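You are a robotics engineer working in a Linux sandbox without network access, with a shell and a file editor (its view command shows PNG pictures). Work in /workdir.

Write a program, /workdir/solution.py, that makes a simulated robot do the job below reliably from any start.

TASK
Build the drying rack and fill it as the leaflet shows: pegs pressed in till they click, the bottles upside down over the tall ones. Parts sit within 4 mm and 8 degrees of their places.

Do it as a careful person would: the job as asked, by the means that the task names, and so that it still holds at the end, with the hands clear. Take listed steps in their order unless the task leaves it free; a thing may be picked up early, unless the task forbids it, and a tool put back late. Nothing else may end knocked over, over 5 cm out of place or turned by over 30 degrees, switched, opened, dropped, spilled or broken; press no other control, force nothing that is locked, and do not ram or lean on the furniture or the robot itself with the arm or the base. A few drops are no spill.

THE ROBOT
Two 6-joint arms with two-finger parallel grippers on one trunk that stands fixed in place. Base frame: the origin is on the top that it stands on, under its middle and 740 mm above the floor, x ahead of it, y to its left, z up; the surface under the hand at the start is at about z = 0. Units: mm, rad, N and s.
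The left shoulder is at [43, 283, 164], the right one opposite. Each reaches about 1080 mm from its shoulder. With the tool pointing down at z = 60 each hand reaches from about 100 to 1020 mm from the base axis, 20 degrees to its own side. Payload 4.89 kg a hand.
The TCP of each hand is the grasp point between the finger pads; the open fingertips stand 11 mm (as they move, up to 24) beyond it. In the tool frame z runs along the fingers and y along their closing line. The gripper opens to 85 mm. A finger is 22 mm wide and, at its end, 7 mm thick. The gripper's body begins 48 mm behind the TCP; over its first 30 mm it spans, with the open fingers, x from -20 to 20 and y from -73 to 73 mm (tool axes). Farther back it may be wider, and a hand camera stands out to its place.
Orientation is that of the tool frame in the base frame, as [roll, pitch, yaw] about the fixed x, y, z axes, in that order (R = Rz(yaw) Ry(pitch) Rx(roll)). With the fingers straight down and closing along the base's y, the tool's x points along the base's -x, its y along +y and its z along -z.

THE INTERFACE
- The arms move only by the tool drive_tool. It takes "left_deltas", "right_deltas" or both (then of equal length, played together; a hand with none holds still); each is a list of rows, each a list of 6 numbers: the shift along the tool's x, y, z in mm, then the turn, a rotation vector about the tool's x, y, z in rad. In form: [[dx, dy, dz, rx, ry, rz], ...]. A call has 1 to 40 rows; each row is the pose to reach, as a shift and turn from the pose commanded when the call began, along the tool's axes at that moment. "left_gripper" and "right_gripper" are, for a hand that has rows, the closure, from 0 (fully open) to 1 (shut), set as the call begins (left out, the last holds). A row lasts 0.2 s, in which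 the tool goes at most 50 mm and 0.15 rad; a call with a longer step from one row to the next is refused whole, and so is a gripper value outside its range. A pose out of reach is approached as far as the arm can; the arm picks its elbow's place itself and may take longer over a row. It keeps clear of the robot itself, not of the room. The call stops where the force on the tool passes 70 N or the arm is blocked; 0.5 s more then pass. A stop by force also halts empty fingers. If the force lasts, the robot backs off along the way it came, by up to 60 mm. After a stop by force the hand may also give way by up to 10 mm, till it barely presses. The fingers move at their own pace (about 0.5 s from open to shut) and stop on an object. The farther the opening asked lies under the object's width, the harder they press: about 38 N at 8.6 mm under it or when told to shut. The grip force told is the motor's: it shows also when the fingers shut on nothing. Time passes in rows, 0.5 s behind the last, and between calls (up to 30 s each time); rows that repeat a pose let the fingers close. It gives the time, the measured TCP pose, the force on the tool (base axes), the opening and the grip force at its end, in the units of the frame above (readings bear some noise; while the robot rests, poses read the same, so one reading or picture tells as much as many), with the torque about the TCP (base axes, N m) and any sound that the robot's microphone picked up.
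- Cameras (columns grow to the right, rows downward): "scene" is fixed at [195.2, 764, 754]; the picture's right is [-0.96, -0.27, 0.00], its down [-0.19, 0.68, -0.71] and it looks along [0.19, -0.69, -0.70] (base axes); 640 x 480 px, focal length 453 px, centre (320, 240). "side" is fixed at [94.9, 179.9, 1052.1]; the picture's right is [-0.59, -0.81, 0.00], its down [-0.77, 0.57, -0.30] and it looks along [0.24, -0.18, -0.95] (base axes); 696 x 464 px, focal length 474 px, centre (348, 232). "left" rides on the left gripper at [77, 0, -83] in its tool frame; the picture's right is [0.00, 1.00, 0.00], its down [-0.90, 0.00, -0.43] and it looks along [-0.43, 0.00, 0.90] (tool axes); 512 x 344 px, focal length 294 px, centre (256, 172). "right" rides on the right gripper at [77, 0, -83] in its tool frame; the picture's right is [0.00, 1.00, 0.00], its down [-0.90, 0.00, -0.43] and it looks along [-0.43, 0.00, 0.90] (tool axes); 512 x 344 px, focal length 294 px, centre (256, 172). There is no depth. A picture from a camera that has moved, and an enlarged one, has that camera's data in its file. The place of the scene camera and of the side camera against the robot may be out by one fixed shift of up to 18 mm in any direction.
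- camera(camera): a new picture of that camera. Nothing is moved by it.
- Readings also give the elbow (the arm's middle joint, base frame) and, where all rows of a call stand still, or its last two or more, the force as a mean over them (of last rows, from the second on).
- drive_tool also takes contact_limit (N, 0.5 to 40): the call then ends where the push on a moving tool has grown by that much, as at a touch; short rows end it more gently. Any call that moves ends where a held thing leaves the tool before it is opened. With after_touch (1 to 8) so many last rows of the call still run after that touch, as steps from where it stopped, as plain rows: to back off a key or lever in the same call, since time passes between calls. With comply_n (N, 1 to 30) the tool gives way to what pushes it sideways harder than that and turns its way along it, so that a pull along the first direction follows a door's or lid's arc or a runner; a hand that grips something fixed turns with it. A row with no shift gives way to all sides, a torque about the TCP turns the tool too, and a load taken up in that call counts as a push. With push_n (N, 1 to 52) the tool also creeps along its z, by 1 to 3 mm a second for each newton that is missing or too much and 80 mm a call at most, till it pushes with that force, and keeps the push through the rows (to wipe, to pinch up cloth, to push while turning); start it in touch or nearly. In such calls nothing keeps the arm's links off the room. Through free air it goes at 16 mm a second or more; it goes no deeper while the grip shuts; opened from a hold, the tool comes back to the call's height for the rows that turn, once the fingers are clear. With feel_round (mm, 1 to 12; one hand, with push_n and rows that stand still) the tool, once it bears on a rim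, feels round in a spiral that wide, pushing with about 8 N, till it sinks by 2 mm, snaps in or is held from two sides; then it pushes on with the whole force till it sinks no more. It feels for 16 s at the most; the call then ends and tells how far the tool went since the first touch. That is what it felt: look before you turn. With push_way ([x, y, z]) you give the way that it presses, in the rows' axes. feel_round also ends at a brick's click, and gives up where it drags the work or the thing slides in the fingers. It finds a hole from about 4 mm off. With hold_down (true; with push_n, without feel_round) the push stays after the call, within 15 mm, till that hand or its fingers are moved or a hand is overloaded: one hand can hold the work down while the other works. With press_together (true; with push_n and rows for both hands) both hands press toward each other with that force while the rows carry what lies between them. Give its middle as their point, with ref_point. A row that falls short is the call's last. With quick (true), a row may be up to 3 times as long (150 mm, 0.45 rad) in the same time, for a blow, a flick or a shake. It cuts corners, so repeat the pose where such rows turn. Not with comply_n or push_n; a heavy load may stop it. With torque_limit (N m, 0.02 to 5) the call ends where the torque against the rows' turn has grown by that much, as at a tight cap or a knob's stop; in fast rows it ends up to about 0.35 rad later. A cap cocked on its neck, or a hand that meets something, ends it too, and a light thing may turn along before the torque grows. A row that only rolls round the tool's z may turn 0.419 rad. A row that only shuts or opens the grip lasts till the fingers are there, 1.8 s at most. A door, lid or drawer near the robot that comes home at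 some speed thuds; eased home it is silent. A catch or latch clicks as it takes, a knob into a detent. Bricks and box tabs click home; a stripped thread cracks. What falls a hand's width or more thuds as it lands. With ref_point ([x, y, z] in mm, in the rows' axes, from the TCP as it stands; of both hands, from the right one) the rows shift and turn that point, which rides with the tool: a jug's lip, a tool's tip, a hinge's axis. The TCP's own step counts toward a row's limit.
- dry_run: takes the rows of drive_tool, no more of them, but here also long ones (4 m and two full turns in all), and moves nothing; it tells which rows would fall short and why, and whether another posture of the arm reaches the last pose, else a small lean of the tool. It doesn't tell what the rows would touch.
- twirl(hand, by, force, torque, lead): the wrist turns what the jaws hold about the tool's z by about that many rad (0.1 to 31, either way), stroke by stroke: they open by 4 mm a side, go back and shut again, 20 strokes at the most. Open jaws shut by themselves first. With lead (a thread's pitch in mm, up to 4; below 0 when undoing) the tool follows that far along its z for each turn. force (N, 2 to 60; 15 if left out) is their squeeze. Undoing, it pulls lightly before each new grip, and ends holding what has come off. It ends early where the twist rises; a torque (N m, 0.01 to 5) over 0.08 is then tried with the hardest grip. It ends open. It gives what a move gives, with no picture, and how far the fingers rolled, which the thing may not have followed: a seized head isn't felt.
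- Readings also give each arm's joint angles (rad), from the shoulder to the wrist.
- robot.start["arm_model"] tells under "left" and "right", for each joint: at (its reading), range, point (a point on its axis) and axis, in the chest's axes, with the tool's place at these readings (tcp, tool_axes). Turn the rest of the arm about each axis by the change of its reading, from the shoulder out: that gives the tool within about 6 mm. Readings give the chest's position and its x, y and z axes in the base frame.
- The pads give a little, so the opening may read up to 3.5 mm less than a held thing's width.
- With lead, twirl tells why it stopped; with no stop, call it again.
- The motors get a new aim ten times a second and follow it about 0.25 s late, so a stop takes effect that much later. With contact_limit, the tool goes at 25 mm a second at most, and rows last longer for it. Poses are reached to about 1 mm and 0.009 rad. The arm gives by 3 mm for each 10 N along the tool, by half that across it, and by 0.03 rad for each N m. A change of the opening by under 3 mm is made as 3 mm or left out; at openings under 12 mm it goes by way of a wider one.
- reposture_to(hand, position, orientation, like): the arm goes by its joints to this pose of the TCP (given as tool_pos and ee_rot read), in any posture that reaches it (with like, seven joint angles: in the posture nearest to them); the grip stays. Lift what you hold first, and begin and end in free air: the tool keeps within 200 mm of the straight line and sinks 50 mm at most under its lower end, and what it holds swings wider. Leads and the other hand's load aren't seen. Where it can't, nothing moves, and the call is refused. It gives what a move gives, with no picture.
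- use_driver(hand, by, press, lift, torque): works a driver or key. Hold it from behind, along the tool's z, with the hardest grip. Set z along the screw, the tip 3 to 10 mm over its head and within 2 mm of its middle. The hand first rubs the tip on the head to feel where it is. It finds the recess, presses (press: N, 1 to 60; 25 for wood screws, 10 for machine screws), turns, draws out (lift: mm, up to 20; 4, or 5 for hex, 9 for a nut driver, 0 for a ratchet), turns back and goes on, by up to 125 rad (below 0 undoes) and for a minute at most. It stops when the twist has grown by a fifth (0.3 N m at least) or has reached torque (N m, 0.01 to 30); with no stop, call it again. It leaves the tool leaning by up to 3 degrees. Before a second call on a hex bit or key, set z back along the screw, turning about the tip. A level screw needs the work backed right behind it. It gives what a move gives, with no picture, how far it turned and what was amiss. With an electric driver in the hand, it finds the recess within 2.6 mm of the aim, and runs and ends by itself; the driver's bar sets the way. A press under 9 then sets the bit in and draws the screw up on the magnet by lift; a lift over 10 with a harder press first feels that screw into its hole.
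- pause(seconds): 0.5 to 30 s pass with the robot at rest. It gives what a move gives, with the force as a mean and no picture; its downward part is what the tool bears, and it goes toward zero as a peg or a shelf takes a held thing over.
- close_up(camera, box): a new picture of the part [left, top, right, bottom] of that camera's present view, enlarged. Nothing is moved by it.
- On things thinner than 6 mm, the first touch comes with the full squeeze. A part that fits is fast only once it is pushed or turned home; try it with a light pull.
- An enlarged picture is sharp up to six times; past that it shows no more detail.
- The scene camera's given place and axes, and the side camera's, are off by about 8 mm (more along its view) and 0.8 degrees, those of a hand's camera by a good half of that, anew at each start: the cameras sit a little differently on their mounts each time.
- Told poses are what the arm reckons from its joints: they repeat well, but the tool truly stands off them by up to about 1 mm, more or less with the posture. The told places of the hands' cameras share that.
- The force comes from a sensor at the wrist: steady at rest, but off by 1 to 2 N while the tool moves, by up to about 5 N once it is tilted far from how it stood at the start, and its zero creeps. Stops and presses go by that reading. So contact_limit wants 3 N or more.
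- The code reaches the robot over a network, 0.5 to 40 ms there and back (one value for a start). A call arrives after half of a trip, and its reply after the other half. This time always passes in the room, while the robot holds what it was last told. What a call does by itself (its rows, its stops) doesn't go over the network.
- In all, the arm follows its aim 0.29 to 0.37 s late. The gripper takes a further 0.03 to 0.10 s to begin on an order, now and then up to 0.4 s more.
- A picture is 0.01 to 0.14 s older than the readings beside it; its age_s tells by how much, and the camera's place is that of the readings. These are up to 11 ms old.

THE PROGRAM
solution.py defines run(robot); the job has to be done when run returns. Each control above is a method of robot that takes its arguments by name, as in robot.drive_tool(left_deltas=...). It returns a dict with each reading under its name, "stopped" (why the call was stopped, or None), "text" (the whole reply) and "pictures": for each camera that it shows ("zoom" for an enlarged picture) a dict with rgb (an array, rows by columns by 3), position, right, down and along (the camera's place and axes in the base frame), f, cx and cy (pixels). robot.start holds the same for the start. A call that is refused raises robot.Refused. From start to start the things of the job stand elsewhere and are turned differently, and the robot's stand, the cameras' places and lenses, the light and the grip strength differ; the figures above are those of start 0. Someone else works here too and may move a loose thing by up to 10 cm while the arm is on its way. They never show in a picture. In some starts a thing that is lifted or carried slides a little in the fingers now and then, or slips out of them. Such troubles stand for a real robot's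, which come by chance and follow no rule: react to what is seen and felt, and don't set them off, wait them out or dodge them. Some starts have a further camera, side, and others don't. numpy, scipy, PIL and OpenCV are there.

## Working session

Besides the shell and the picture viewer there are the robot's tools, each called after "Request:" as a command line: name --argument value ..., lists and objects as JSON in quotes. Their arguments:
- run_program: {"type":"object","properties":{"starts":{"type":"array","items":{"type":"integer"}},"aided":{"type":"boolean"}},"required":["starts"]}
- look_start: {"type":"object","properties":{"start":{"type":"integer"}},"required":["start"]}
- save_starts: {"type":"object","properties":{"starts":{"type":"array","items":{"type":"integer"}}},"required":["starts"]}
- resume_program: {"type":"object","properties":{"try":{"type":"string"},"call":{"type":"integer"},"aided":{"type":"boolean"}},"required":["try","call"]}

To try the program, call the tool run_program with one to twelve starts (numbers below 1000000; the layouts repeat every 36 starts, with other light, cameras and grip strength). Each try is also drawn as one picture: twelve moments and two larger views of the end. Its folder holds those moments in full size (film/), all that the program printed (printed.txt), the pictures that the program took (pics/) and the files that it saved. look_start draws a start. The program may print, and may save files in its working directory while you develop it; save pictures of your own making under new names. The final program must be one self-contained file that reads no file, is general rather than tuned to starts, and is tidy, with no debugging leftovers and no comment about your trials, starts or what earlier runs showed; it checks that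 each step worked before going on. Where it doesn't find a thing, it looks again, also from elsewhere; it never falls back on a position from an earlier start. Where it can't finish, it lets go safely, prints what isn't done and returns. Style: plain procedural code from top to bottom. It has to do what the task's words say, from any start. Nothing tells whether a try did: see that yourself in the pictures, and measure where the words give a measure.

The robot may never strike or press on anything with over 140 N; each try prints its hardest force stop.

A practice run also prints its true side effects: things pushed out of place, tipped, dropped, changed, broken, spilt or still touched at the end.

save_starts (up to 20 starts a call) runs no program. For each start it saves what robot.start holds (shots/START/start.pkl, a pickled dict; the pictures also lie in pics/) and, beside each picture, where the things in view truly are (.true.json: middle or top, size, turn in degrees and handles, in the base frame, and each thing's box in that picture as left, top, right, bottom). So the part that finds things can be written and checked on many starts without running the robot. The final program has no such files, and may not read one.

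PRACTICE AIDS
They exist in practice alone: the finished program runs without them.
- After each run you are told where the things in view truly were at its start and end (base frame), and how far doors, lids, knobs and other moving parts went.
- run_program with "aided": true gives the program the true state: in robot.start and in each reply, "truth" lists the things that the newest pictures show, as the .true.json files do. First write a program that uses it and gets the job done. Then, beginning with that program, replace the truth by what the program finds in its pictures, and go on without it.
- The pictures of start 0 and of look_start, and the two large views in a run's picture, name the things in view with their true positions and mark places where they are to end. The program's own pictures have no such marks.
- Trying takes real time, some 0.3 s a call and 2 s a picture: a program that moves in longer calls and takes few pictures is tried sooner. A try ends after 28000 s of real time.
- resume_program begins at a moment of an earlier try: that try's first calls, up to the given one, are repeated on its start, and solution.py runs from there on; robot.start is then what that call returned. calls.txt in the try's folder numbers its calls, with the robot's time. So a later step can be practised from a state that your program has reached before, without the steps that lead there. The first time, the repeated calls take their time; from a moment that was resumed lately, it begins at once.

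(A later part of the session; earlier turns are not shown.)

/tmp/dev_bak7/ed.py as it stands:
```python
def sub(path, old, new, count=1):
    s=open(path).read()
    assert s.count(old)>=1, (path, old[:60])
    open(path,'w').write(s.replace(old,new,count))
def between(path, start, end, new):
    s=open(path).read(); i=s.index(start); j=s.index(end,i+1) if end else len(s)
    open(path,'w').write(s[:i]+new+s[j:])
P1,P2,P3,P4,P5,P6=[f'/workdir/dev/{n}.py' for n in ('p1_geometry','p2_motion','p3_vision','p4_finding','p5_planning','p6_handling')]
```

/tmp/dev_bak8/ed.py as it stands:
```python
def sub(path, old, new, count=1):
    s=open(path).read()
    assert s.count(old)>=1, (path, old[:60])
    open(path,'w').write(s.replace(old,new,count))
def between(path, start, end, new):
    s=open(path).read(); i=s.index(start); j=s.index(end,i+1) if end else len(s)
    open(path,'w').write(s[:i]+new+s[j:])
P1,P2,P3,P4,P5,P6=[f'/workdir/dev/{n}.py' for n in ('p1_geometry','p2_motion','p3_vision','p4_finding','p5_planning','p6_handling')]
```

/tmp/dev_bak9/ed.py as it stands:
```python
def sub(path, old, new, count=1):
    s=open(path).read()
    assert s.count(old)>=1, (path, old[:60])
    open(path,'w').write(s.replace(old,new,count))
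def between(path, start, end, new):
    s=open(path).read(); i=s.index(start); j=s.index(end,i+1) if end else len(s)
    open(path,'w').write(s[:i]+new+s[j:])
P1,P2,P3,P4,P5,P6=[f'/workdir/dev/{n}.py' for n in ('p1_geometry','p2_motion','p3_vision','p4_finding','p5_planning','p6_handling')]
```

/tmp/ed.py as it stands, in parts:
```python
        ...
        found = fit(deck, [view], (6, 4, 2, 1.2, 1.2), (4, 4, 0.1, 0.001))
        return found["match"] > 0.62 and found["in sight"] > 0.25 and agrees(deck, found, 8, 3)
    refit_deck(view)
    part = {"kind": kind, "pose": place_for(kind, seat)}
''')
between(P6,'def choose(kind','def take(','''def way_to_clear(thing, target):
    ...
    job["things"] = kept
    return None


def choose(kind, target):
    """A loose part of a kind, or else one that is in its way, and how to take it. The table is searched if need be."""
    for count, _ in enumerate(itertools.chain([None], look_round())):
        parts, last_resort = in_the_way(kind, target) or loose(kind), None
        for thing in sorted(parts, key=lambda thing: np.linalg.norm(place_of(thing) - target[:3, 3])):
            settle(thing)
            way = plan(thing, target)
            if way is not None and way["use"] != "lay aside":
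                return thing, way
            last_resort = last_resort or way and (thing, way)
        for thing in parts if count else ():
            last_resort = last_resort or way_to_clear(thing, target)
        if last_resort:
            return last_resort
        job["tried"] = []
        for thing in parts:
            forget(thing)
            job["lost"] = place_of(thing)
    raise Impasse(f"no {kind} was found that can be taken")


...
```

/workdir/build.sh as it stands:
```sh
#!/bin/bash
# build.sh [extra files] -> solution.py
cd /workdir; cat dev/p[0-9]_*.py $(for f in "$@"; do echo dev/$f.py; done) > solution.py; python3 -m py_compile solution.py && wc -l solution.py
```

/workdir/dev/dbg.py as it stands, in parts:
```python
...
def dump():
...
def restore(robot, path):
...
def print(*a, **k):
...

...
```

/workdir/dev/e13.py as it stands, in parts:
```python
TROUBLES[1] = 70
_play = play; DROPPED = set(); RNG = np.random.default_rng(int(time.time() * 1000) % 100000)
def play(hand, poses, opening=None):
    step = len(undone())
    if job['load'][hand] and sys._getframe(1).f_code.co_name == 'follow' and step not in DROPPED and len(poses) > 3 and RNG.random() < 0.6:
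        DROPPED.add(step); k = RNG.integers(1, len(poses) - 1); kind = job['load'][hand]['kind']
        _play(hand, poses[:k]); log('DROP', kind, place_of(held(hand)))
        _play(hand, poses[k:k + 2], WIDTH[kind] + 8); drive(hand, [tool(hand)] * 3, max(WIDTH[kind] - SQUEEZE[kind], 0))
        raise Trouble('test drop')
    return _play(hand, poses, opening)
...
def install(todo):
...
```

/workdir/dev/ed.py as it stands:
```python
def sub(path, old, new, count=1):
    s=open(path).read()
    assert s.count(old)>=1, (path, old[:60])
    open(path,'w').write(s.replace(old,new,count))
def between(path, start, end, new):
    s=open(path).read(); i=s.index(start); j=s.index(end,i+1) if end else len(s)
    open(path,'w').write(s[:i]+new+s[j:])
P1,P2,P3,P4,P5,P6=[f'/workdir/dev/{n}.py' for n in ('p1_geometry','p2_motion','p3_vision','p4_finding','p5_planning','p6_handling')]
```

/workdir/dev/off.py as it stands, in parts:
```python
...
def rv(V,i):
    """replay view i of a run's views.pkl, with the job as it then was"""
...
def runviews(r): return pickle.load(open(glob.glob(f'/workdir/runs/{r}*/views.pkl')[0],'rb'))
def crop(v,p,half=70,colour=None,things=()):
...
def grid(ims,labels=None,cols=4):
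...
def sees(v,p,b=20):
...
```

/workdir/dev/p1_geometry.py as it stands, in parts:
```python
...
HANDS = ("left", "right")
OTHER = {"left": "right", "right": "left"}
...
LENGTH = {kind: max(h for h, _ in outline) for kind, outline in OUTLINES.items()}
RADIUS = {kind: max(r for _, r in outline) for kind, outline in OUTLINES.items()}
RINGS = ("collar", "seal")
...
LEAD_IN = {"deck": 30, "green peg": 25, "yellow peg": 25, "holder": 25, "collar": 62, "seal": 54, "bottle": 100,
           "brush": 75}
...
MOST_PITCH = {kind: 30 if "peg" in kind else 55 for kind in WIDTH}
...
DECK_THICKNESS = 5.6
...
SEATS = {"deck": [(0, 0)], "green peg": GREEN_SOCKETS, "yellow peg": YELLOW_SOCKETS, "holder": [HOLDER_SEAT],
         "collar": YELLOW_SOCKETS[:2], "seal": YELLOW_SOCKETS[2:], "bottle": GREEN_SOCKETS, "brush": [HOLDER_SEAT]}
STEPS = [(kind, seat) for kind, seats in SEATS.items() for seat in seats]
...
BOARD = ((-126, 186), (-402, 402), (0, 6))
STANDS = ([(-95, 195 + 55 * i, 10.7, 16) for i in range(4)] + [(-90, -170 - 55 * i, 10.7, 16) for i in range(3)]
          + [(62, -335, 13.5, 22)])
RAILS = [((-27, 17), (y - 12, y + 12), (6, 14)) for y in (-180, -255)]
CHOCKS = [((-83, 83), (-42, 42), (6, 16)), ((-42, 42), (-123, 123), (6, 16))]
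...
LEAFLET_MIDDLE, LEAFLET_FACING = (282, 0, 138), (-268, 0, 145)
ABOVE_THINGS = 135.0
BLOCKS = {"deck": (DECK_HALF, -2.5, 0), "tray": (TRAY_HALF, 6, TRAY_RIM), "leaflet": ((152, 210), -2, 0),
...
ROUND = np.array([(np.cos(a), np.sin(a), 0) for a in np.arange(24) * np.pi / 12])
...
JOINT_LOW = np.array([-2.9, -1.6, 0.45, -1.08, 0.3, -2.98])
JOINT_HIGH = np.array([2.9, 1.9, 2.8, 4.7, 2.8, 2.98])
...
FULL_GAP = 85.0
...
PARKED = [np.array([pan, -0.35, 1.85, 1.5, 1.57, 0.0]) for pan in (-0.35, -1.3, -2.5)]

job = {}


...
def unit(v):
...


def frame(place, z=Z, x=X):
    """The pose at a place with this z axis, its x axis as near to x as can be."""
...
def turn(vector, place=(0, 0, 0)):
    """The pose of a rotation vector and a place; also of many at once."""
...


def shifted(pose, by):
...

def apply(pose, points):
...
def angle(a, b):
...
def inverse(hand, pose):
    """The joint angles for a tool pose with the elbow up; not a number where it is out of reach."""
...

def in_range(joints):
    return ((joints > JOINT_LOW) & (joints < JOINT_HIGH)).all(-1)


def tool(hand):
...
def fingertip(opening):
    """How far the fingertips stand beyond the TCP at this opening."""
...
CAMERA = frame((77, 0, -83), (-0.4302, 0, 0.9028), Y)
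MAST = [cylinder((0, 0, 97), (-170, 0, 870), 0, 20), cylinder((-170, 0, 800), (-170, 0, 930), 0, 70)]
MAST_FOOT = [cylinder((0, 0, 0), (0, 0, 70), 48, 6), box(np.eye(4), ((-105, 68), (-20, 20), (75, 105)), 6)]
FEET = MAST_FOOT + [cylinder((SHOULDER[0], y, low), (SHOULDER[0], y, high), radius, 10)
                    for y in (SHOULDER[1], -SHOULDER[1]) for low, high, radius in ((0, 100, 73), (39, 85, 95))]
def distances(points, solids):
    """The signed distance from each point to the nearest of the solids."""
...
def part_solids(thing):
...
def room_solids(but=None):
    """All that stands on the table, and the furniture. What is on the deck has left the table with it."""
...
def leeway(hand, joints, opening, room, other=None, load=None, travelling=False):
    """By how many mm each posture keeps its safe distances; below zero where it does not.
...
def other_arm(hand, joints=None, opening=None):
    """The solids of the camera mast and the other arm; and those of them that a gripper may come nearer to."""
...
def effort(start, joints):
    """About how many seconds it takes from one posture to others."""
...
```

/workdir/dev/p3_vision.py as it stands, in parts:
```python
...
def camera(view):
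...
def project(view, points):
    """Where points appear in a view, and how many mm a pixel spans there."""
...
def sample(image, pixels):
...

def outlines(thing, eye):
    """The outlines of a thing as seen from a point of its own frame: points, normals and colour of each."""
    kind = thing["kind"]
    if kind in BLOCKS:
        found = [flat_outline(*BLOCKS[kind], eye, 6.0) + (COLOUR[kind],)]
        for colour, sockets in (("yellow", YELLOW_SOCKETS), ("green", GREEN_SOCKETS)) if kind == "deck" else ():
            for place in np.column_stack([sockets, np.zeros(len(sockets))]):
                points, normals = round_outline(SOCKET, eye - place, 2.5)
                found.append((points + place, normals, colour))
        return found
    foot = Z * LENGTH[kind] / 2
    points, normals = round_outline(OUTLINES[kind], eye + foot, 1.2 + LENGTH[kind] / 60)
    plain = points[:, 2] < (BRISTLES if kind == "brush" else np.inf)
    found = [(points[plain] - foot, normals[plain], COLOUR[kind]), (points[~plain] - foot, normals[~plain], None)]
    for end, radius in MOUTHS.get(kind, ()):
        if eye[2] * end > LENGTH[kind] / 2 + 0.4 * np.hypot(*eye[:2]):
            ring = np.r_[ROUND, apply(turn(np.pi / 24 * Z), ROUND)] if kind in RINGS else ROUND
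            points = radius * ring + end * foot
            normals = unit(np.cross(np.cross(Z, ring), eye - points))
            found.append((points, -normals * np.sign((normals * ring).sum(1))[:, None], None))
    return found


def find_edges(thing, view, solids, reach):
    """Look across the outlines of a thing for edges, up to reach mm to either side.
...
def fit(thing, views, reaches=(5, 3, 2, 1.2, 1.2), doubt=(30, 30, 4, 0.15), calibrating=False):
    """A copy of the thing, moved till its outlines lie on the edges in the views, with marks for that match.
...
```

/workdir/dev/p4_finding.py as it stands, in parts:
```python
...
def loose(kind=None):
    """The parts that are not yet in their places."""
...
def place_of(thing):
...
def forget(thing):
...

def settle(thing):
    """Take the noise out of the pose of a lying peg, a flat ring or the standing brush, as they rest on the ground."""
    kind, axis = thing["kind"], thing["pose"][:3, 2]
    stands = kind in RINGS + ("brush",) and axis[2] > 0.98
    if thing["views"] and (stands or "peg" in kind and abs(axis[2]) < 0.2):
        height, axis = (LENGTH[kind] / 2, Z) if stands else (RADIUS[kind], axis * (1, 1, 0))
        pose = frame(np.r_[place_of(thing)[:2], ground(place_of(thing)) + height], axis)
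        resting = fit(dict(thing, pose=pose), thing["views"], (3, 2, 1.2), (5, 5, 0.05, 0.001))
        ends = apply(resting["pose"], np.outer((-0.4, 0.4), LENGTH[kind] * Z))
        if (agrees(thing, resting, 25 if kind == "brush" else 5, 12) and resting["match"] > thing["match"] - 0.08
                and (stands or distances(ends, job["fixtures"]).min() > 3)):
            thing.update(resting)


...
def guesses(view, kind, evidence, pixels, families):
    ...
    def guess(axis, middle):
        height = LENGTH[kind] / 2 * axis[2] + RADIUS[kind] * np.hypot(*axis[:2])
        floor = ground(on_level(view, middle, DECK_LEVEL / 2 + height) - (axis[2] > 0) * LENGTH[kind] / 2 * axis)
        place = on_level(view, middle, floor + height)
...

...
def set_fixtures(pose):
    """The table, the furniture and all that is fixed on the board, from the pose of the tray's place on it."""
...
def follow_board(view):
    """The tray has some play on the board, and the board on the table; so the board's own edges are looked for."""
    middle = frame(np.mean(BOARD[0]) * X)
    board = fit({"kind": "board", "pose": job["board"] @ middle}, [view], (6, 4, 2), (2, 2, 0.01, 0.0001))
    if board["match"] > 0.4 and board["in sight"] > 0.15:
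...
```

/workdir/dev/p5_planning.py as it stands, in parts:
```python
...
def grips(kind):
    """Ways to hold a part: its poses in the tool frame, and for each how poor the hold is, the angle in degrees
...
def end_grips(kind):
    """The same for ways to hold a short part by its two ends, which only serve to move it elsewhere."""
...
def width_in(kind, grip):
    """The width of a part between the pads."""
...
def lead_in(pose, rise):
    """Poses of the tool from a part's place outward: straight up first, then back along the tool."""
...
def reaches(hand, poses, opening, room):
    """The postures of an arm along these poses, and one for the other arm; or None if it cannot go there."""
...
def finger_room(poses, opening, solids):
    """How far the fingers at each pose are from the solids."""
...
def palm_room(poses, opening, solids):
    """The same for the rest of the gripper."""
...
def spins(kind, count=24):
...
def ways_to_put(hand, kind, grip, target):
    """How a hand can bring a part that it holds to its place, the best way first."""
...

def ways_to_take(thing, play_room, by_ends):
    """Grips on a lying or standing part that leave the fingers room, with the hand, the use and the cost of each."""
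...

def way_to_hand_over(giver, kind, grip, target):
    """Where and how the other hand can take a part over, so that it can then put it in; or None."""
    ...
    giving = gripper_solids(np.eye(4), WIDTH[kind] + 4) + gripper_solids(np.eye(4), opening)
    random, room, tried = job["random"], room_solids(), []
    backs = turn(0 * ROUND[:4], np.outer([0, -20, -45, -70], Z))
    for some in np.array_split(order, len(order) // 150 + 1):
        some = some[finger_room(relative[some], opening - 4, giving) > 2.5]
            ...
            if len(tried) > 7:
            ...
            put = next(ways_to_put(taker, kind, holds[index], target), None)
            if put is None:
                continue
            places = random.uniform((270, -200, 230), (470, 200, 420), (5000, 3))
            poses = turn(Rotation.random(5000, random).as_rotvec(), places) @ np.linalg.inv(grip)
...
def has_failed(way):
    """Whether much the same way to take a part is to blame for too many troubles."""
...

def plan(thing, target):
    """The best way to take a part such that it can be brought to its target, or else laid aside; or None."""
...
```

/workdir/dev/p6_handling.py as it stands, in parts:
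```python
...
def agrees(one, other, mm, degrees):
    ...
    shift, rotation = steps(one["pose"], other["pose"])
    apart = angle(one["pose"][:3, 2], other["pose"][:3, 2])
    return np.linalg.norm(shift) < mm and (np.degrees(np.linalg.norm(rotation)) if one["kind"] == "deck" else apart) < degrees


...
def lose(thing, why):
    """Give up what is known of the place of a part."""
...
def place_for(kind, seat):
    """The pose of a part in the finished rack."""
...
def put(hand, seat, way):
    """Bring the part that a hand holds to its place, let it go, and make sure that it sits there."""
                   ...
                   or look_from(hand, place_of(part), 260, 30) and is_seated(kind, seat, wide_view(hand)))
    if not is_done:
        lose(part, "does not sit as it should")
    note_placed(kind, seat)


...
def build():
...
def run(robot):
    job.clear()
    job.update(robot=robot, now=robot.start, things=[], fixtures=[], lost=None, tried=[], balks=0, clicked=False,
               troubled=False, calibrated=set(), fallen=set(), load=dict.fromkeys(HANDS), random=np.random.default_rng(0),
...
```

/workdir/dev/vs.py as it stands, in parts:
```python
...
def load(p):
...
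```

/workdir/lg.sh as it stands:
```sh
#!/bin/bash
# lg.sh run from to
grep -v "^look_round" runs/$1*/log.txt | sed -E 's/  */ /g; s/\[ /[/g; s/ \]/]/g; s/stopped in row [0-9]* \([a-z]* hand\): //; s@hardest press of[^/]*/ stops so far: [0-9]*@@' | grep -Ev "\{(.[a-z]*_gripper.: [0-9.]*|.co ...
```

```bash
cd /workdir && cat > /tmp/b5.py <<'E'
exec(open('/workdir/dev/off.py').read())
for r in sorted(glob.glob('/workdir/runs/03[34]*')):
    row=[]
    for c in ('surveyed',2,4,5,8,12):
        try: n,st=pickle.load(open(f'{r}/cp_{c}.pkl','rb'))
        except Exception: continue
        T=st['board']; row.append(f"{T[0,3]:.1f},{T[1,3]:.1f},{np.degrees(np.arctan2(T[1,0],T[0,0])):.2f}")
    print(r[-7:],' | '.join(row))
V=runviews('034_start30'); n,st=pickle.load(open('/workdir/runs/034_start30/cp_5.pkl','rb')); ims=[]
for i in (129,130,131,132):
    v=rv(V,i); set_fixtures(st['board'])
    for x,y,r,top in STANDS[2:4]:
        for p in project(v,apply(job['board'],r*ROUND+(x,y,top)))[0]: cv2.circle(v['rgb'],tuple(np.int32(p*8)),8,(255,0,0),-1,cv2.LINE_AA,3)
    ims.append(cv2.resize(crop(v,np.array((215,335,14)),45)[:,:160],None,fx=1.8,fy=1.8))
grid(ims)
E
python3 /tmp/b5.py
```

```text
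start11 320.7,-18.8,0.20 | 320.8,-18.9,-0.27 | 318.3,-21.5,-0.13 | 319.9,-21.5,0.15 | 322.6,-19.3,-0.36 | 321.7,-18.5,-0.28
start14 318.5,-19.3,-0.09 | 318.9,-19.1,0.11 | 318.1,-18.1,-0.17 | 318.8,-21.2,-0.01 | 318.9,-19.7,-0.00 | 318.0,-18.9,0.01
start15 319.0,-17.7,0.02 | 318.8,-18.3,-0.01 | 318.6,-22.3,-0.12 | 318.9,-21.3,-0.03 | 319.4,-17.7,0.01 | 318.9,-17.7,-0.16
start16 317.5,-20.2,-0.21 | 320.1,-19.0,-0.21 | 319.6,-18.5,-0.17 | 317.9,-20.0,-0.24 | 320.0,-19.6,-0.17 | 321.3,-18.5,-0.26
start18 320.7,30.4,-0.00 | 319.2,30.4,0.13 | 320.4,29.6,-0.17 | 318.4,30.9,-0.30 | 321.9,30.1,-0.16
start20 320.2,-20.4,-0.05 | 319.1,-18.5,0.44 | 320.3,-20.0,-0.13 | 321.8,-20.1,0.28 | 319.1,-18.5,0.19 | 319.3,-19.0,0.30
start25 315.5,-18.2,-0.51 | 319.3,-19.3,0.25 | 317.3,-20.7,-0.37 | 317.8,-20.8,-0.27 | 320.2,-19.1,-0.32 | 320.7,-19.0,-0.04
start29 320.9,-20.9,0.12 | 319.5,-18.0,0.36 | 321.4,-17.9,0.14 | 320.6,-17.3,0.29 | 318.4,-18.8,0.27 | 319.9,-17.3,0.26
start30 319.5,-20.8,-0.01 | 320.5,-18.4,0.35 | 321.1,-20.0,0.24 | 320.4,-16.8,-0.12 | 319.6,-19.7,0.04 | 319.1,-19.6,0.29
start31 318.8,-20.8,-0.13 | 319.0,-19.9,0.15 | 322.0,-20.1,0.17 | 320.5,-19.9,0.33 | 318.9,-20.0,0.20 | 319.3,-19.7,0.23
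start32 319.7,29.7,-0.21 | 320.5,30.4,-0.29 | 320.4,29.0,-0.11 | 317.9,28.8,-0.40 | 319.3,28.9,-0.27 | 321.0,30.5,-0.11
start35 321.7,-17.8,0.17 | 320.2,-19.1,-0.30 | 319.6,-19.3,0.19 | 318.7,-21.7,-0.14 | 320.5,-17.0,-0.38 | 320.1,-17.2,-0.48
```

View /workdir/m.png

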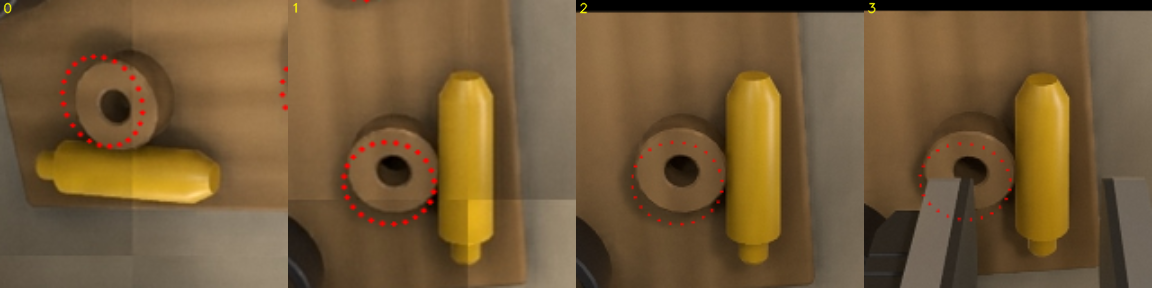

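```bash
cd /workdir && cat > /tmp/b6.py <<'E'
exec(open('/workdir/dev/off.py').read())
acc=collections.defaultdict(list); H=collections.defaultdict(list)
for r in ('033_start11','033_start14','033_start16','033_start20','034_start30','034_start31'):
    V=runviews(r); a=collections.defaultdict(list)
    for i in range(16,90):
        if V[i]['f']>700: continue
        v=rv(V,i); set_fixtures(frame((320,-20,0)))
        b={"kind":"board","pose":job['board']@frame(30*X)}
        P,N,o,c,f,s=find_edges(b,v,[s for t in job['things'] for s in part_solids(t)],5)
        L=apply(np.linalg.inv(b['pose']),P); eye=apply(np.linalg.inv(b['pose']),[camera(v)[:3,3]])[0]
        for name,m,vis in (('x+',L[:,0]>153.5,eye[0]>154),('x-',L[:,0]<-153.5,eye[0]<-154),('y+',L[:,1]>399,eye[1]>400),('y-',L[:,1]<-399,eye[1]<-400)):
            m=m&(c>.3)&(np.linalg.norm(P-camera(v)[:3,3],axis=1)<480)
            if m.sum()>10: a[name+('side' if vis else 'top')].append(np.median(o[m]/np.linalg.norm(N[m,:2],axis=1)))
        for k,(x,y,rad,top) in enumerate(STANDS[:7]):
            p=apply(job['board'],[(x,y,top)])[0]
            if sees(v,p) and np.linalg.norm(p-camera(v)[:3,3])<330 and distances(p[None],[s for t in job['things'] for s in part_solids(t)])[0]>8:
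                g=np.mgrid[-7:7.1:.5,-7:7.1:.5].reshape(2,-1).T; g=g[np.hypot(*g.T)<7]; im=sample(v['smooth'],project(v,p+np.c_[g,0*g[:,0]])[0][None])[0].sum(-1)
                w=im<0.7*np.percentile(im,70)
                if 120<w.sum()<260: H[r,k].append(np.r_[g[w].mean(0),np.sqrt(w.sum()/4/np.pi)])
    print(r,{k:f"{np.median(x):.1f}±{np.std(x):.1f}" for k,x in sorted(a.items())})
    print('   ',{k:np.median(x,0).round(1).tolist() for (rr,k),x in sorted(H.items()) if rr==r})
E
python3 /tmp/b6.py
```

```text
033_start11 {'x+side': '0.2±0.3', 'x+top': '-0.2±1.4', 'x-side': '0.5±0.5', 'x-top': '-0.1±1.4', 'y+side': '1.5±0.2', 'y+top': '-0.2±0.9', 'y-side': '-0.2±0.0', 'y-top': '-1.6±0.5'}
    {0: [-0.5, 0.2, 4.2], 1: [-0.8, 0.0, 4.2], 2: [-0.7, -0.2, 4.2], 3: [-0.6, -0.5, 4.2]}
033_start14 {'x+side': '-1.2±0.0', 'x+top': '-1.6±2.0', 'x-side': '0.8±0.8', 'x-top': '1.2±1.7', 'y+side': '0.1±1.8', 'y+top': '-1.2±1.0', 'y-side': '-0.6±0.2', 'y-top': '-0.7±0.8'}
    {0: [-1.0, 0.2, 4.2], 1: [-0.8, 0.1, 4.2], 2: [-0.9, -0.0, 4.2], 3: [-1.0, -0.0, 4.2], 4: [2.5, 1.0, 3.4]}
033_start16 {'x+side': '0.1±0.0', 'x+top': '-0.2±0.8', 'x-side': '0.7±0.7', 'x-top': '-0.5±1.4', 'y+side': '-0.7±0.0', 'y+top': '-1.0±0.7', 'y-side': '0.1±0.0', 'y-top': '-1.1±0.6'}
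    {0: [-0.7, 0.5, 4.2], 1: [-0.6, 0.4, 4.2], 2: [-0.3, 0.2, 4.2], 3: [-0.1, 0.2, 4.2]}
033_start20 {'x+side': '0.5±0.1', 'x+top': '1.0±2.0', 'x-side': '-0.2±0.6', 'x-top': '-0.4±1.2', 'y+side': '-0.7±0.2', 'y+top': '0.1±0.7', 'y-side': '-0.3±0.0', 'y-top': '-1.5±0.8'}
    {0: [0.3, 0.1, 4.3], 1: [0.3, 0.2, 4.3], 2: [0.0, 0.2, 4.2], 3: [-0.1, 0.4, 4.2]}
034_start30 {'x+side': '-0.4±0.3', 'x+top': '0.9±1.0', 'x-side': '0.2±0.4', 'x-top': '-0.0±0.9', 'y+side': '-0.7±1.4', 'y+top': '-0.4±0.5', 'y-side': '0.1±0.1', 'y-top': '-1.3±0.9'}
    {0: [0.2, -0.2, 4.2], 1: [0.2, -0.1, 4.1], 2: [-0.2, -0.2, 4.1], 3: [-0.5, -0.3, 4.1], 4: [0.4, 0.3, 3.8]}
034_start31 {'x+side': '-0.4±0.0', 'x+top': '0.1±0.9', 'x-side': '0.6±1.0', 'x-top': '-1.0±1.0', 'y+side': '-1.0±0.4', 'y+top': '-1.0±0.5', 'y-side': '0.2±0.0', 'y-top': '-0.2±1.0'}
    {0: [0.2, 0.1, 4.1], 1: [0.2, -0.2, 4.2], 2: [-0.1, -0.1, 4.2], 3: [-0.2, -0.1, 4.2]}
```

```bash
cd /workdir && cat > /tmp/b7.py <<'E'
exec(open('/workdir/dev/off.py').read())
for r in ('033_start11','033_start14','033_start20','034_start30'):
    V=runviews(r); B=frame((317.5,-22,0)); E=[];A=[]
    for i in range(16,130):
        if V[i]['f']>700 or V[i]['load']['left'] or V[i]['load']['right']: continue
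        v=rv(V,i); set_fixtures(B); follow_board(v); B=job['board']
        for p in [(s[0],s[1],16) for s in STANDS[:4]]+[(-5,-180,14),(-5,-255,14)]:
            q=apply(B,[p])[0]; e=np.linalg.norm(q-np.add(p,(320,-20,0))); A.append(e)
            if sees(v,q) and np.linalg.norm(q-camera(v)[:3,3])<280: E.append((p[1]>0,e))
    E=np.array(E); print(r,'stands',np.percentile(E[E[:,0]>0,1],[50,90,100]),'rails',np.percentile(E[E[:,0]==0,1],[50,90,100]),'all',np.percentile(A,[50,90,100]))
E
python3 /tmp/b7.py; python3 - <<'E'
import sys; sys.path.insert(0,'/workdir/dev')
from ed import *
sub(P3,'def outlines(thing, eye):','''def circle_outline(middle, radius, eye, is_fine):
    """Points on a level circle, such as the edge of a hole, and the normals there, which point inward."""
    ring = np.r_[ROUND, apply(turn(np.pi / 24 * Z), ROUND)] if is_fine else ROUND
    points = middle + radius * ring
    normals = unit(np.cross(np.cross(Z, ring), eye - points))
    return points, -normals * np.sign((normals * ring).sum(1))[:, None]


def outlines(thing, eye):''')
between(P3,'            ring = np.r_[ROUND, apply(turn(np.pi / 24 * Z), ROUND)] if kind in RINGS','    return found\n\n\ndef find_edges','''            found.append(circle_outline(end * foot, radius, eye, kind in RINGS) + (None,))
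''')
sub(P3,'''                found.append((points + place, normals, colour))
''','''                found.append((points + place, normals, colour))
        for x, y, _, top in STANDS[:-1] if kind == "board" else ():
            found.append(circle_outline((x - np.mean(BOARD[0]), y, top), STAND_BORE, eye, True) + (None,))
''')
sub(P1,'RAILS = [','STAND_BORE = 4.2\nRAILS = [')
sub(P4,'(6, 4, 2), (2, 2, 0.01, 0.0001))','(5, 3, 2, 1.2), (1, 1, 0.01, 0.0001))')
sub(P4,"so the board's own edges are looked for","so its own edges and stands are looked for")
E
python3 /tmp/b7.py
```

```text
033_start11 stands [1.57 2.05 2.69] rails [2.06 2.5  3.21] all [2.24 4.03 6.29]
033_start14 stands [1.77 3.17 3.75] rails [2.24 2.64 2.76] all [2.07 3.44 4.93]
033_start20 stands [0.62 1.37 2.94] rails [2.   2.71 2.73] all [1.95 3.18 5.34]
034_start30 stands [0.48 3.48 3.54] rails [2.01 2.77 2.83] all [1.88 3.37 4.76]
033_start11 stands [0.68 1.08 1.24] rails [1.42 1.83 2.45] all [1.46 2.59 5.49]
033_start14 stands [0.92 1.34 1.9 ] rails [1.28 2.22 2.62] all [1.56 2.62 3.93]
033_start20 stands [0.56 0.91 0.96] rails [0.99 1.66 1.99] all [1.45 3.98 7.85]
034_start30 stands [0.23 0.73 1.32] rails [1.81 2.62 2.78] all [1.35 2.86 4.82]
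```

```bash
cd /workdir && cat dev/e12.py; grep checkpoint runs/034_start32/log.txt | tail -9; python3 - <<'E'
import pickle
V=pickle.load(open('/workdir/runs/034_start35/views.pkl','rb'))
for i in (220,221,222): print(i,V[i]['call'],V[i]['load'])
E
```

```text
def run(robot):
    try:
        restore_view(robot, '/workdir/runs/029_start12/views.pkl', 114); job['robot'].loud = True
        h = 'right'; p = tool(h); seat = place_for('seal', (-42, -27)); g = job['load'][h]['grip']
        pose = shifted(p, seat[:3, 3] - (p @ g)[:3, 3])
        align(h, shifted(pose, 60 * Z))
        for z in (52, 46, 40, 34, 28, 22, 16, 12, 9, 6, 3, 1):
            creep(h, [shifted(pose, z * Z)])
            v = near_view(h, corners(part_solids(held(h))[0]), 20)
            log(z, [t['centre'] for t in job['truth'] if 'seal' in t['name']])
        set_gap(h, 47.4); v = near_view(h, corners(part_solids(held(h))[0]), 20)
        log([t['centre'] for t in job['truth'] if 'seal' in t['name']])
        drive(h, [tool(h)] * 5, 25.4)
        for z in (10, 30, 50, 70, 90):
            move(h, [shifted(pose, z * Z)]); v = near_view(h, corners(part_solids(held(h))[0]), 20)
            log(z, [t['centre'] for t in job['truth'] if 'seal' in t['name']])
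    finally:
        dump()
checkpoint 7 call 811 time 984.1
checkpoint 8 call 930 time 1146.8
checkpoint 9 call 1002 time 1312.0
checkpoint 10 call 1219 time 1719.7
checkpoint 11 call 1282 time 1790.5
checkpoint 12 call 1358 time 1899.9
checkpoint 13 call 1405 time 1974.0
checkpoint 14 call 1484 time 2087.2
checkpoint 15 call 1784 time 2455.6
220 1259 {'left': None, 'right': None}
221 1272 {'left': None, 'right': None}
222 1277 {'left': None, 'right': None}
```

```bash
cd /workdir && sed -i 's/RNG.random() < 0.6/RNG.random() < CHANCE.get(job["load"][hand]["kind"], CHANCE[None])/; s/^_play = play;/CHANCE = {None: 0.6}; _play = play;/' dev/e13.py && cat > dev/e14.py <<'E'
CHANCE.update({None: 0, 'brush': 1})
def run(robot):
    try:
        restore(robot, '/workdir/runs/034_start32/cp_9.pkl'); job['fallen'] = {'collar'}
        install([STEPS[10], STEPS[16]])
    finally:
        dump()
E
./build.sh dbg e13 e14
```

```text
2249 solution.py
```

Request:
resume_program --try "034_start32" --call 1002 --aided true

```text
start 32: the program ran to its end; ended at 1442 s after 106 calls; force stops 0; side effects: none; picture: runs/035_start32/film.png
truly, at the start (base frame, mm): white peg deck middle [410.0, 300.0, 24.0], turned -90.0 degrees; small blue bottle middle [417.0, -160.0, 62.0], turned -153.0 degrees; small blue bottle middle [460.0, -225.0, 62.0], turned -90.0 degrees; small blue bottle middle [572.0, -327.0, 21.0], turned -98.0 degrees; black collar middle [169.0, 338.0, 9.0], turned -14.0 degrees; orange seal middle [315.0, -150.0, 17.0], turned -90.0 degrees; black collar middle [185.0, 102.0, 13.0], turned 19.0 degrees; orange seal middle [315.0, -225.0, 17.0], turned -90.0 degrees; teal brush holder middle [150.0, -230.0, 31.0], turned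 -25.0 degrees; pink neck brush middle [382.0, -305.0, 70.0], turned -90.0 degrees; tall green peg middle [230.0, -140.0, 51.0], turned -90.0 degrees; tall green peg middle [230.0, -195.0, 51.0], turned -90.0 degrees; tall green peg middle [230.0, -250.0, 51.0], turned -90.0 degrees; short yellow peg middle [297.0, 421.0, 12.0], turned 136.0 degrees; short yellow peg middle [206.0, 292.0, 12.0], turned 111.0 degrees; short yellow peg middle [248.0, 308.0, 12.0], turned 45.0 degrees
truly, at the end (base frame, mm): white peg deck middle [318.0, 30.0, 36.0], turned -90.0 degrees; small blue bottle middle [417.0, -160.0, 62.0], turned -153.0 degrees; small blue bottle middle [460.0, -225.0, 62.0], turned -90.0 degrees; small blue bottle middle [572.0, -327.0, 21.0], turned -98.0 degrees; black collar middle [276.0, 111.0, 32.0], turned -51.0 degrees; orange seal middle [315.0, -149.0, 17.0], turned -91.0 degrees; black collar middle [276.0, 56.0, 32.0], turned 175.0 degrees; orange seal middle [315.0, -225.0, 17.0], turned -90.0 degrees; teal brush holder middle [357.0, -55.0, 54.0], turned 49.0 degrees; pink neck brush middle [357.0, -55.0, 91.0], turned 38.0 degrees; tall green peg middle [358.0, 114.0, 67.0], turned -77.0 degrees; tall green peg middle [358.0, 56.0, 67.0], turned 53.0 degrees; tall green peg middle [358.0, -2.0, 67.0], turned -177.0 degrees; short yellow peg middle [276.0, -51.0, 48.0], turned -75.0 degrees; short yellow peg middle [276.0, 111.0, 48.0], turned -26.0 degrees; short yellow peg middle [276.0, 57.0, 48.0], turned 72.0 degrees
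```

```bash
cd /workdir; ./lg.sh 035 1 70 | grep -v " fit " | cut -c1-150
```

```text
1:take ['collar', (-42, 27)] #1002 t1312
2: plan collar [85.86 22.94 9.] z[0. 0. 1.] m0.79: right put lean 15 pitch 15 grip [-2.33 0. 16.16] open 47.4
3: scan v0 right {'collar': 1, 'seal': 2, 'bottle': 3, 'brush': 1}
4: plan collar [85.61 22.11 9.] z[0. -0. 1.] m0.75: right put lean 15 pitch 15 grip [-0.78 0. 16.37] open 47.4
5: scan v1 right {'collar': 1, 'seal': 2, 'bottle': 3, 'brush': 1}
10: close right True err [0.71 -0.06 -0.93] gap 40.2 grip 33.0 F [-0.3, 0.8, 0.3]
11:put ['right', (-42, 27)] #1022 t1342
14: #1034 right {'contact_limit': 5.0} pos [278.2 58.3 48.5] F [-0.3 0.9 0.6] gap 40.2 grip 33.2 | touch
15: let go at [276.04 56.24 31.39] tilt 0.3 lean 15 F [-0.3, 0.9, 0.6]
18: seated collar (-42, 27) True
19:checkpoint 10 call 1041 time 1362.2
20:take ['brush', (40, -85)] #1041 t1362
21: plan brush [381.92 -306.21 70.15] z[-0. -0. 1.] m0.69: right put lean 0 pitch 0 grip [0. 0. 35.98] open 29.5
22: scan v7 right {'seal': 2, 'bottle': 3, 'brush': 1}
23: plan brush [381.73 -305.05 70.] z[0. 0. 1.] m0.74: right put lean 0 pitch 0 grip [0. 0. 35.98] open 29.5
24: scan v8 right {'seal': 2, 'bottle': 3, 'brush': 1}
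29: close right True err [0.4 -0.31 -0.08] gap 21.4 grip 32.8 F [0.1, 0.4, 0.4]
30:put ['right', (40, -85)] #1061 t1387
31:DROP brush [316.26 -188.01 237.12]
32: #1063 right {'right_gripper': 0.65} pos [338. -130.3 269.4] F [-0.9 -0.2 0.6] gap 30.0 grip 0.1 | heard: thud
33:!! Trouble: test drop. #1064
34:!! Trouble: the brush has slipped out of the right hand. #1064
35:survey [] #1064 t1391
36: scan v11 right {'seal': 2, 'bottle': 3, 'brush': 1}
37:take ['brush', (40, -85)] #1069 t1393
38: plan brush [262.12 -147.63 15.59] z[-0.54 0.84 -0.02] m0.77: right lay aside lean 34 pitch 125 grip [-39.32 0. -5.55] open 26.0
39: scan v12 right {'seal': 2, 'bottle': 3, 'brush': 1}
40: plan brush [262.18 -147.62 15.48] z[-0.53 0.84 0.03] m0.76: right put lean 33 pitch 55 grip [32.77 0. 44.92] open 26.0
41: scan v13 right {'seal': 2, 'bottle': 3, 'brush': 1}
46: close right True err [-0.37 -0.03 -0.19] gap 21.4 grip 32.7 F [-0.4, 1.0, -0.2]
47:put ['right', (40, -85)] #1089 t1419
50: #1101 right {'contact_limit': 5.0} pos [339.7 -55.2 144.4] F [0.2 0.6 1.8] gap 21.4 grip 33.0 | touch
51: let go at [357.5 -55.15 91.33] tilt 0.2 lean 55 F [0.2, 0.6, 1.8]
54: seated brush (40, -85) True
55:checkpoint 11 call 1108 time 1442.5
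```

```bash
cd /workdir && ./build.sh && awk 'length>120 {print FILENAME":"FNR": "$0}' dev/p[0-9]_*.py; python3 - <<'E'
import ast,re
s=open('/workdir/solution.py').read(); t=ast.parse(s)
names=[n.name for n in t.body if isinstance(n,(ast.FunctionDef,ast.ClassDef))]+[x.id for n in t.body if isinstance(n,ast.Assign) for x in ast.walk(n.targets[0]) if isinstance(x,ast.Name)]
used={x.id for x in ast.walk(t) if isinstance(x,ast.Name) and isinstance(x.ctx,ast.Load)}
print('unused',[n for n in names if n not in used])
print('dups',[n for n in set(names) if names.count(n)>1])
print('long fns',[(n.name,n.end_lineno-n.lineno) for n in t.body if isinstance(n,ast.FunctionDef) and n.end_lineno-n.lineno>32])
print('no doc',[n.name for n in t.body if isinstance(n,ast.FunctionDef) and not ast.get_docstring(n) and n.end_lineno-n.lineno>3])
E
python3 -m pyflakes solution.py 2>&1 | head
```

```text
2136 solution.py
dev/p5_planning.py:13:     lenses = np.array([frame(point + distance * sight, -sight, heading) for _, sight, heading in choices]) @ turn(-0.1 * X)
dev/p5_planning.py:145:     spin, hold = np.nonzero((lean < (72 if is_cornered else 62)) & (np.abs(poses[..., 2, 1]) < (0.6 if kind not in RINGS else 0.3)))
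dev/p5_planning.py:154:             "hand over": np.where(free_top > 0.7 * wanted_top, 4 + 5 * np.maximum(1 - free_top / wanted_top, 0), np.inf),
dev/p5_planning.py:171:                     options.append((total.min(), use, poses[some[np.argmin(total)]], holds[hold[some[np.argmin(total)]]]))
dev/p5_planning.py:210:                 if not (in_range(mine - 0.08) & in_range(mine + 0.08) & in_range(yours - 0.08) & in_range(yours + 0.08)).all():
dev/p5_planning.py:233:         height = DECK_THICKNESS if kind == "deck" else LENGTH[kind] / 2 * abs(np.sin(slope)) + RADIUS[kind] * np.cos(slope)
dev/p5_planning.py:260:             for way["rise"] in (LEAD_IN[kind], 4) if distances(way["pose"][None, :3, 3], FEET) < 40 else (LEAD_IN[kind],):
dev/p6_handling.py:143:     return np.linalg.norm(shift) < mm and (np.degrees(np.linalg.norm(rotation)) if one["kind"] == "deck" else apart) < degrees
dev/p6_handling.py:683:                troubled=False, calibrated=set(), fallen=set(), load=dict.fromkeys(HANDS), random=np.random.default_rng(0),
unused ['run']
dups []
long fns [('find_way', 35), ('find_edges', 41), ('fit', 37), ('ways_to_take', 43), ('way_to_hand_over', 35), ('take', 38)]
no doc ['part_solids', 'gripper_solids', 'measure_tray', 'check_hold', 'note_placed', 'build', 'run']
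python3.13: No module named pyflakes
```

```bash
cd /workdir && cat > /tmp/b8.py <<'E'
exec(open('/workdir/dev/off.py').read())
import hashlib
out=[]
for r in ('034_start29','034_start30'):
    n,st=pickle.load(open(f'/workdir/runs/{r}/cp_surveyed.pkl','rb')); V=runviews(r); v=min(V,key=lambda v:abs(v['call']-n))
    job.update(st,now=v['now'],fallen=set(),random=np.random.default_rng(0))
    for t in loose():
        w=plan(t,place_for(t['kind'],SEATS[t['kind']][0]))
        out.append((t['kind'],w and (w['use'],w['hand'],w['rise'],w['opening'],w['pose'].round(2).tolist())))
        if w:
            a=way_to_lay_aside(w['hand'],t['kind'],w['grip']); out.append(a and a['pose'].round(2).tolist())
print(len(out),hashlib.md5(str(out).replace('-0.0,','0.0,').encode()).hexdigest())
E
python3 /tmp/b8.py; python3 - <<'E'
import sys; sys.path.insert(0,'/workdir/dev')
from ed import *
sub(P5,'''    lenses = np.array([frame(point + distance * sight, -sight, heading) for _, sight, heading in choices]) @ turn(-0.1 * X)
''','''    lenses = np.array([frame(point + distance * sight, -sight, heading) for _, sight, heading in choices])
    lenses = lenses @ turn(-0.1 * X)
''')
between(P5,'def ways_to_take(','def way_to_hand_over(','''def tool_poses(thing, holds, room, is_cornered):
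    """The poses round a loose part in which the tool comes from above and its fingertips are free.

    Gives the poses, their lean in degrees, which of the holds each is, and one number for all that are turned alike.
    """
    kind, axis = thing["kind"], thing["pose"][:3, 2]
    heading = Z if abs(axis[2]) < 0.9 else (thing["pose"] if kind == "deck" else job["board"])[:3, 0]
    count, most_lean = (72, 72) if is_cornered else (24, 62)
    poses = (frame(place_of(thing), axis, heading) @ spins(kind, count))[:, None] @ np.linalg.inv(holds)
    lean = np.degrees(np.arccos(np.clip(-poses[..., 2, 2], -1, 1)))
    spin, hold = np.nonzero((lean < most_lean) & (np.abs(poses[..., 2, 1]) < (0.3 if kind in RINGS else 0.6)))
    width = width_in(kind, holds[0])
    tips = [(x, y, fingertip(width)) for x in (-11, 11) for y in (-width / 2, width / 2)]
    free = distances(apply(poses[spin, hold], tips), room + FEET).min(1) >= 0
    spin, hold = spin[free], hold[free]
    groups = spin * 1000 + np.unique(holds[:, :3, 2].round(2), axis=0, return_inverse=True)[1].ravel()[hold]
    return poses[spin, hold], lean[spin, hold], hold, groups


def spare_room(poses, opening, room):
    """How much room the open fingers have to spare at each pose; -1 where the gripper does not fit."""
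    clearances = [finger_room(poses, opening, room + FEET), palm_room(poses, opening, FEET),
                  palm_room(poses, opening, room) - 3]
    return np.where(np.min(clearances, 0) < 1, -1, finger_room(shifted(poses, 3 * Z), opening + 5, room))


def uses(kind, pitch, free_top):
    """For each thing that may be done with a part once it is taken, how ill each hold is suited to that."""
    shortfall = np.maximum(1 - free_top / min(0.4 * LENGTH.get(kind, np.inf), 40), 0)
    return {"put": np.where(pitch <= MOST_PITCH[kind], (pitch / 22) ** 2, np.inf),
            "hand over": np.where(shortfall < 0.3, 4 + 5 * shortfall, np.inf),
            "lay aside": np.full(len(pitch), 30.0)}


def ways_to_take(thing, play_room, by_ends):
    """Grips on a loose part that leave the fingers room, with the hand, the use and the cost of each."""
    kind, room = thing["kind"], room_solids(but=thing)
    holds, poor, pitch, free_top = end_grips(kind) if by_ends else grips(kind)
    is_cornered = distances(thing["pose"][None, :3, 3], FEET)[0] < 50
    poses, lean, hold, groups = tool_poses(thing, holds, room, is_cornered)
    opening = width_in(kind, holds[0]) + play_room
    cramped = (play_room < 8) + (0.4 * np.maximum(6 - finger_room(poses, opening, FEET), 0) if is_cornered else 0)
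    spare, options = np.full(len(poses), np.nan), []
    for use, extra in uses(kind, pitch, free_top).items():
        costs = poor[hold] + extra[hold] + cramped + (lean / 30) ** 2 + 6 * poses[:, 2, 1] ** 2
        order = np.argsort(costs)[:np.isfinite(costs).sum()]
        for group in np.unique(groups[order]):
            members = order[groups[order] == group]
            for some in np.array_split(members, len(members) // 12 + 1):
                new = some[np.isnan(spare[some])]
                if len(new):
                    spare[new] = spare_room(poses[new], opening, room)
                total = np.where(spare[some] > -1, costs[some] - 0.3 * np.minimum(spare[some], 2), np.inf)
                if np.isfinite(total).any():
                    best = some[np.argmin(total)]
                    options.append((total.min(), use, poses[best], holds[hold[best]]))
                    break
    ways = []
    for hand in HANDS if options else ():
        joints = inverse(hand, np.array([option[2] for option in options]))
        strains = 0.25 * effort(PARKED[0], joints) + 10 * np.maximum(0.9 - joints[:, 2], 0)
        ways += [{"cost": cost + strain, "use": use, "pose": pose, "grip": grip, "hand": hand, "opening": opening}
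                 for (cost, use, pose, grip), strain, fine in zip(options, strains, in_range(joints)) if fine]
    return ways


def meeting_postures(giver, grip, path, opening, onward):
    """Postures of the giving and the taking arm from which the taker can come in along a path; or None.

    The path is in the frame of the giver's tool. Of many places, one near the taker's onward posture is chosen.
    """
    taker, random, room = OTHER[giver], job["random"], room_solids()
    places = random.uniform(*MEETING_SPACE, (5000, 3))
    poses = turn(Rotation.random(5000, random).as_rotvec(), places) @ np.linalg.inv(grip)
    mine, yours = inverse(giver, poses), inverse(taker, poses @ path[0])
    costs = np.where(in_range(mine) & in_range(yours), effort(PARKED[0], mine) + effort(onward, yours), np.inf)
    for pose in poses[np.argsort(costs)[:min(np.isfinite(costs).sum(), 40)]]:
        mine, yours = inverse(giver, pose @ DRAWN_BACK), inverse(taker, pose @ path)
        if in_range(np.r_[mine, yours], 0.08).all():
            free = np.r_[leeway(giver, mine, opening, room, other_arm(giver, yours[0], opening)),
                         leeway(taker, yours, opening, room, other_arm(taker, mine[0], opening))]
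            if free[:, 0].min() > 15 and free[:, 1:3].min() > 5 and free[:, 3].min() > 0:
                return mine[0], yours[-1]
    return None


''')
between(P5,'    random, room, tried = job["random"]','    for some in np.array_split(order, len(order) // 150','    tried = []\n')
between(P5,'''            if put is None:
                continue
            places''','''    return None


def way_to_lay_aside''','''            postures = put and meeting_postures(giver, grip, relative[index] @ DRAWN_BACK, opening, put["joints"][-1])
            if postures:
                return {"giver": postures[0], "taker": postures[1], "grip": holds[index], "opening": opening,
                        "relative": relative[index]}
''')
sub(P1,'''def in_range(joints):
    return ((joints > JOINT_LOW) & (joints < JOINT_HIGH)).all(-1)''','''def in_range(joints, margin=0.0):
    return ((joints > JOINT_LOW + margin) & (joints < JOINT_HIGH - margin)).all(-1)''')
sub(P1,'MAST = [','DRAWN_BACK = turn(np.zeros((4, 3)), np.outer([0, -20, -45, -70], Z))\nMAST = [')
sub(P1,'ABOVE_THINGS = 135.0','MEETING_SPACE = ((270, -200, 230), (470, 200, 420))\nABOVE_THINGS = 135.0')
sub(P5,'''height = DECK_THICKNESS if kind == "deck" else LENGTH[kind] / 2 * abs(np.sin(slope)) + RADIUS[kind] * np.cos(slope)''','''height = DECK_THICKNESS if kind == "deck" else resting_height(kind, axes[0])''')
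sub(P4,'height = LENGTH[kind] / 2 * axis[2] + RADIUS[kind] * np.hypot(*axis[:2])','height = resting_height(kind, axis)')
sub(P4,'def settle(','''def resting_height(kind, axis):
    """How high the middle of a part is above its lowest point."""
    return LENGTH[kind] / 2 * abs(axis[2]) + RADIUS[kind] * np.hypot(*axis[:2])


def settle(''')
between(P5,'def plan(',None,'''def can_come_in(way, kind, room):
    """Whether the arm can come in to take a part this way; if so, its rise and postures are added to the way."""
    is_cornered = distances(way["pose"][None, :3, 3], FEET)[0] < 40
    for rise in (LEAD_IN[kind], 4) if is_cornered else (LEAD_IN[kind],):
        found = reaches(way["hand"], lead_in(way["pose"], rise), way["opening"], room)
        if found is not None:
            way.update(rise=rise, joints=found[0], parked=found[1])
            return True
    return False


def leads_on(way, thing, target):
    """Whether a part that is taken this way can then be put in, by this hand or the other."""
    kept = job["things"]
    forget(thing)
    if way["use"] == "put":
        onward = next(ways_to_put(way["hand"], thing["kind"], way["grip"], target), None)
    else:
        onward = way_to_hand_over(way["hand"], thing["kind"], way["grip"], target)
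    job["things"] = kept
    return onward is not None


def plan(thing, target):
    """The best way to take a part such that it can be brought to its target, or else laid aside; or None."""
    kind, room, fallback, tries = thing["kind"], room_solids(but=thing), None, 0
    for by_ends in (False, True) if LENGTH.get(kind, FULL_GAP) < 70 else (False,):
        ways = ways_to_take(thing, 8, by_ends) + ways_to_take(thing, 4.5, by_ends)
        ways = [way for way in ways if target is not None or way["use"] == "lay aside"]
        for way in sorted(ways, key=lambda way: way["cost"]):
            is_needless = way["use"] == "hand over" and tries > 20 or way["use"] == "lay aside" and fallback
            if is_needless or has_failed(way) or not can_come_in(way, kind, room):
                continue
            tries += way["use"] == "hand over"
            if way["use"] == "lay aside":
                fallback = way
            elif leads_on(way, thing, target):
                return way
    return fallback
''')
sub(P6,'''    apart = angle(one["pose"][:3, 2], other["pose"][:3, 2])
    return np.linalg.norm(shift) < mm and (np.degrees(np.linalg.norm(rotation)) if one["kind"] == "deck" else apart) < degrees''','''    tilt = angle(one["pose"][:3, 2], other["pose"][:3, 2])
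    turned = np.degrees(np.linalg.norm(rotation)) if one["kind"] == "deck" else tilt
    return np.linalg.norm(shift) < mm and turned < degrees''')
between(P6,'    job.update(robot=robot','    try:\n        build()','''    job.update(robot=robot, now=robot.start, load=dict.fromkeys(HANDS), random=np.random.default_rng(0))
    job.update(things=[], fixtures=[], lost=None, fallen=set(), tried=[], balks=0, clicked=False, troubled=False)
    job.update(calibrated=set(), correction=dict.fromkeys(HANDS, np.eye(4)), balance=dict.fromkeys(HANDS, np.ones(3)),
               focal={hand: robot.start["pictures"][hand]["f"] for hand in HANDS})
''')
E
python3 /tmp/b8.py; awk 'length>120 {print FILENAME":"FNR": "$0}' dev/p[0-9]_*.py
```

```text
64 2a254f5b9171370c09be7a9090905563
64 2a254f5b9171370c09be7a9090905563
```

```bash
cd /workdir && python3 - <<'E'
import sys; sys.path.insert(0,'/workdir/dev')
from ed import *
sub(P1,'job = {}\n','''# The state of the job, set up by run:
#   robot, now, load      the robot, its latest readings, and what each hand holds
#   things, fixtures      the things that have been seen, with their poses, and the fixed solids round them
#   lost, fallen          where a part was last lost, and the kinds of parts that may have fallen
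#   tried, balks          the ways tried at the present step, and how often its part would not go in
#   calibrated, correction, balance, focal      what is known of each hand camera
job = {}
''')
sub(P6,'''        job["tried"] = []
        for thing in parts:''','''        job["tried"] = []
        job["fallen"].add(kind)
        for thing in parts:''')
sub(P6,'''    if not is_done:
        lose(''','''    if not is_done:
        job["fallen"].add(kind)
        lose(''')
E
./build.sh dbg e7
```

```text
2281 solution.py
```

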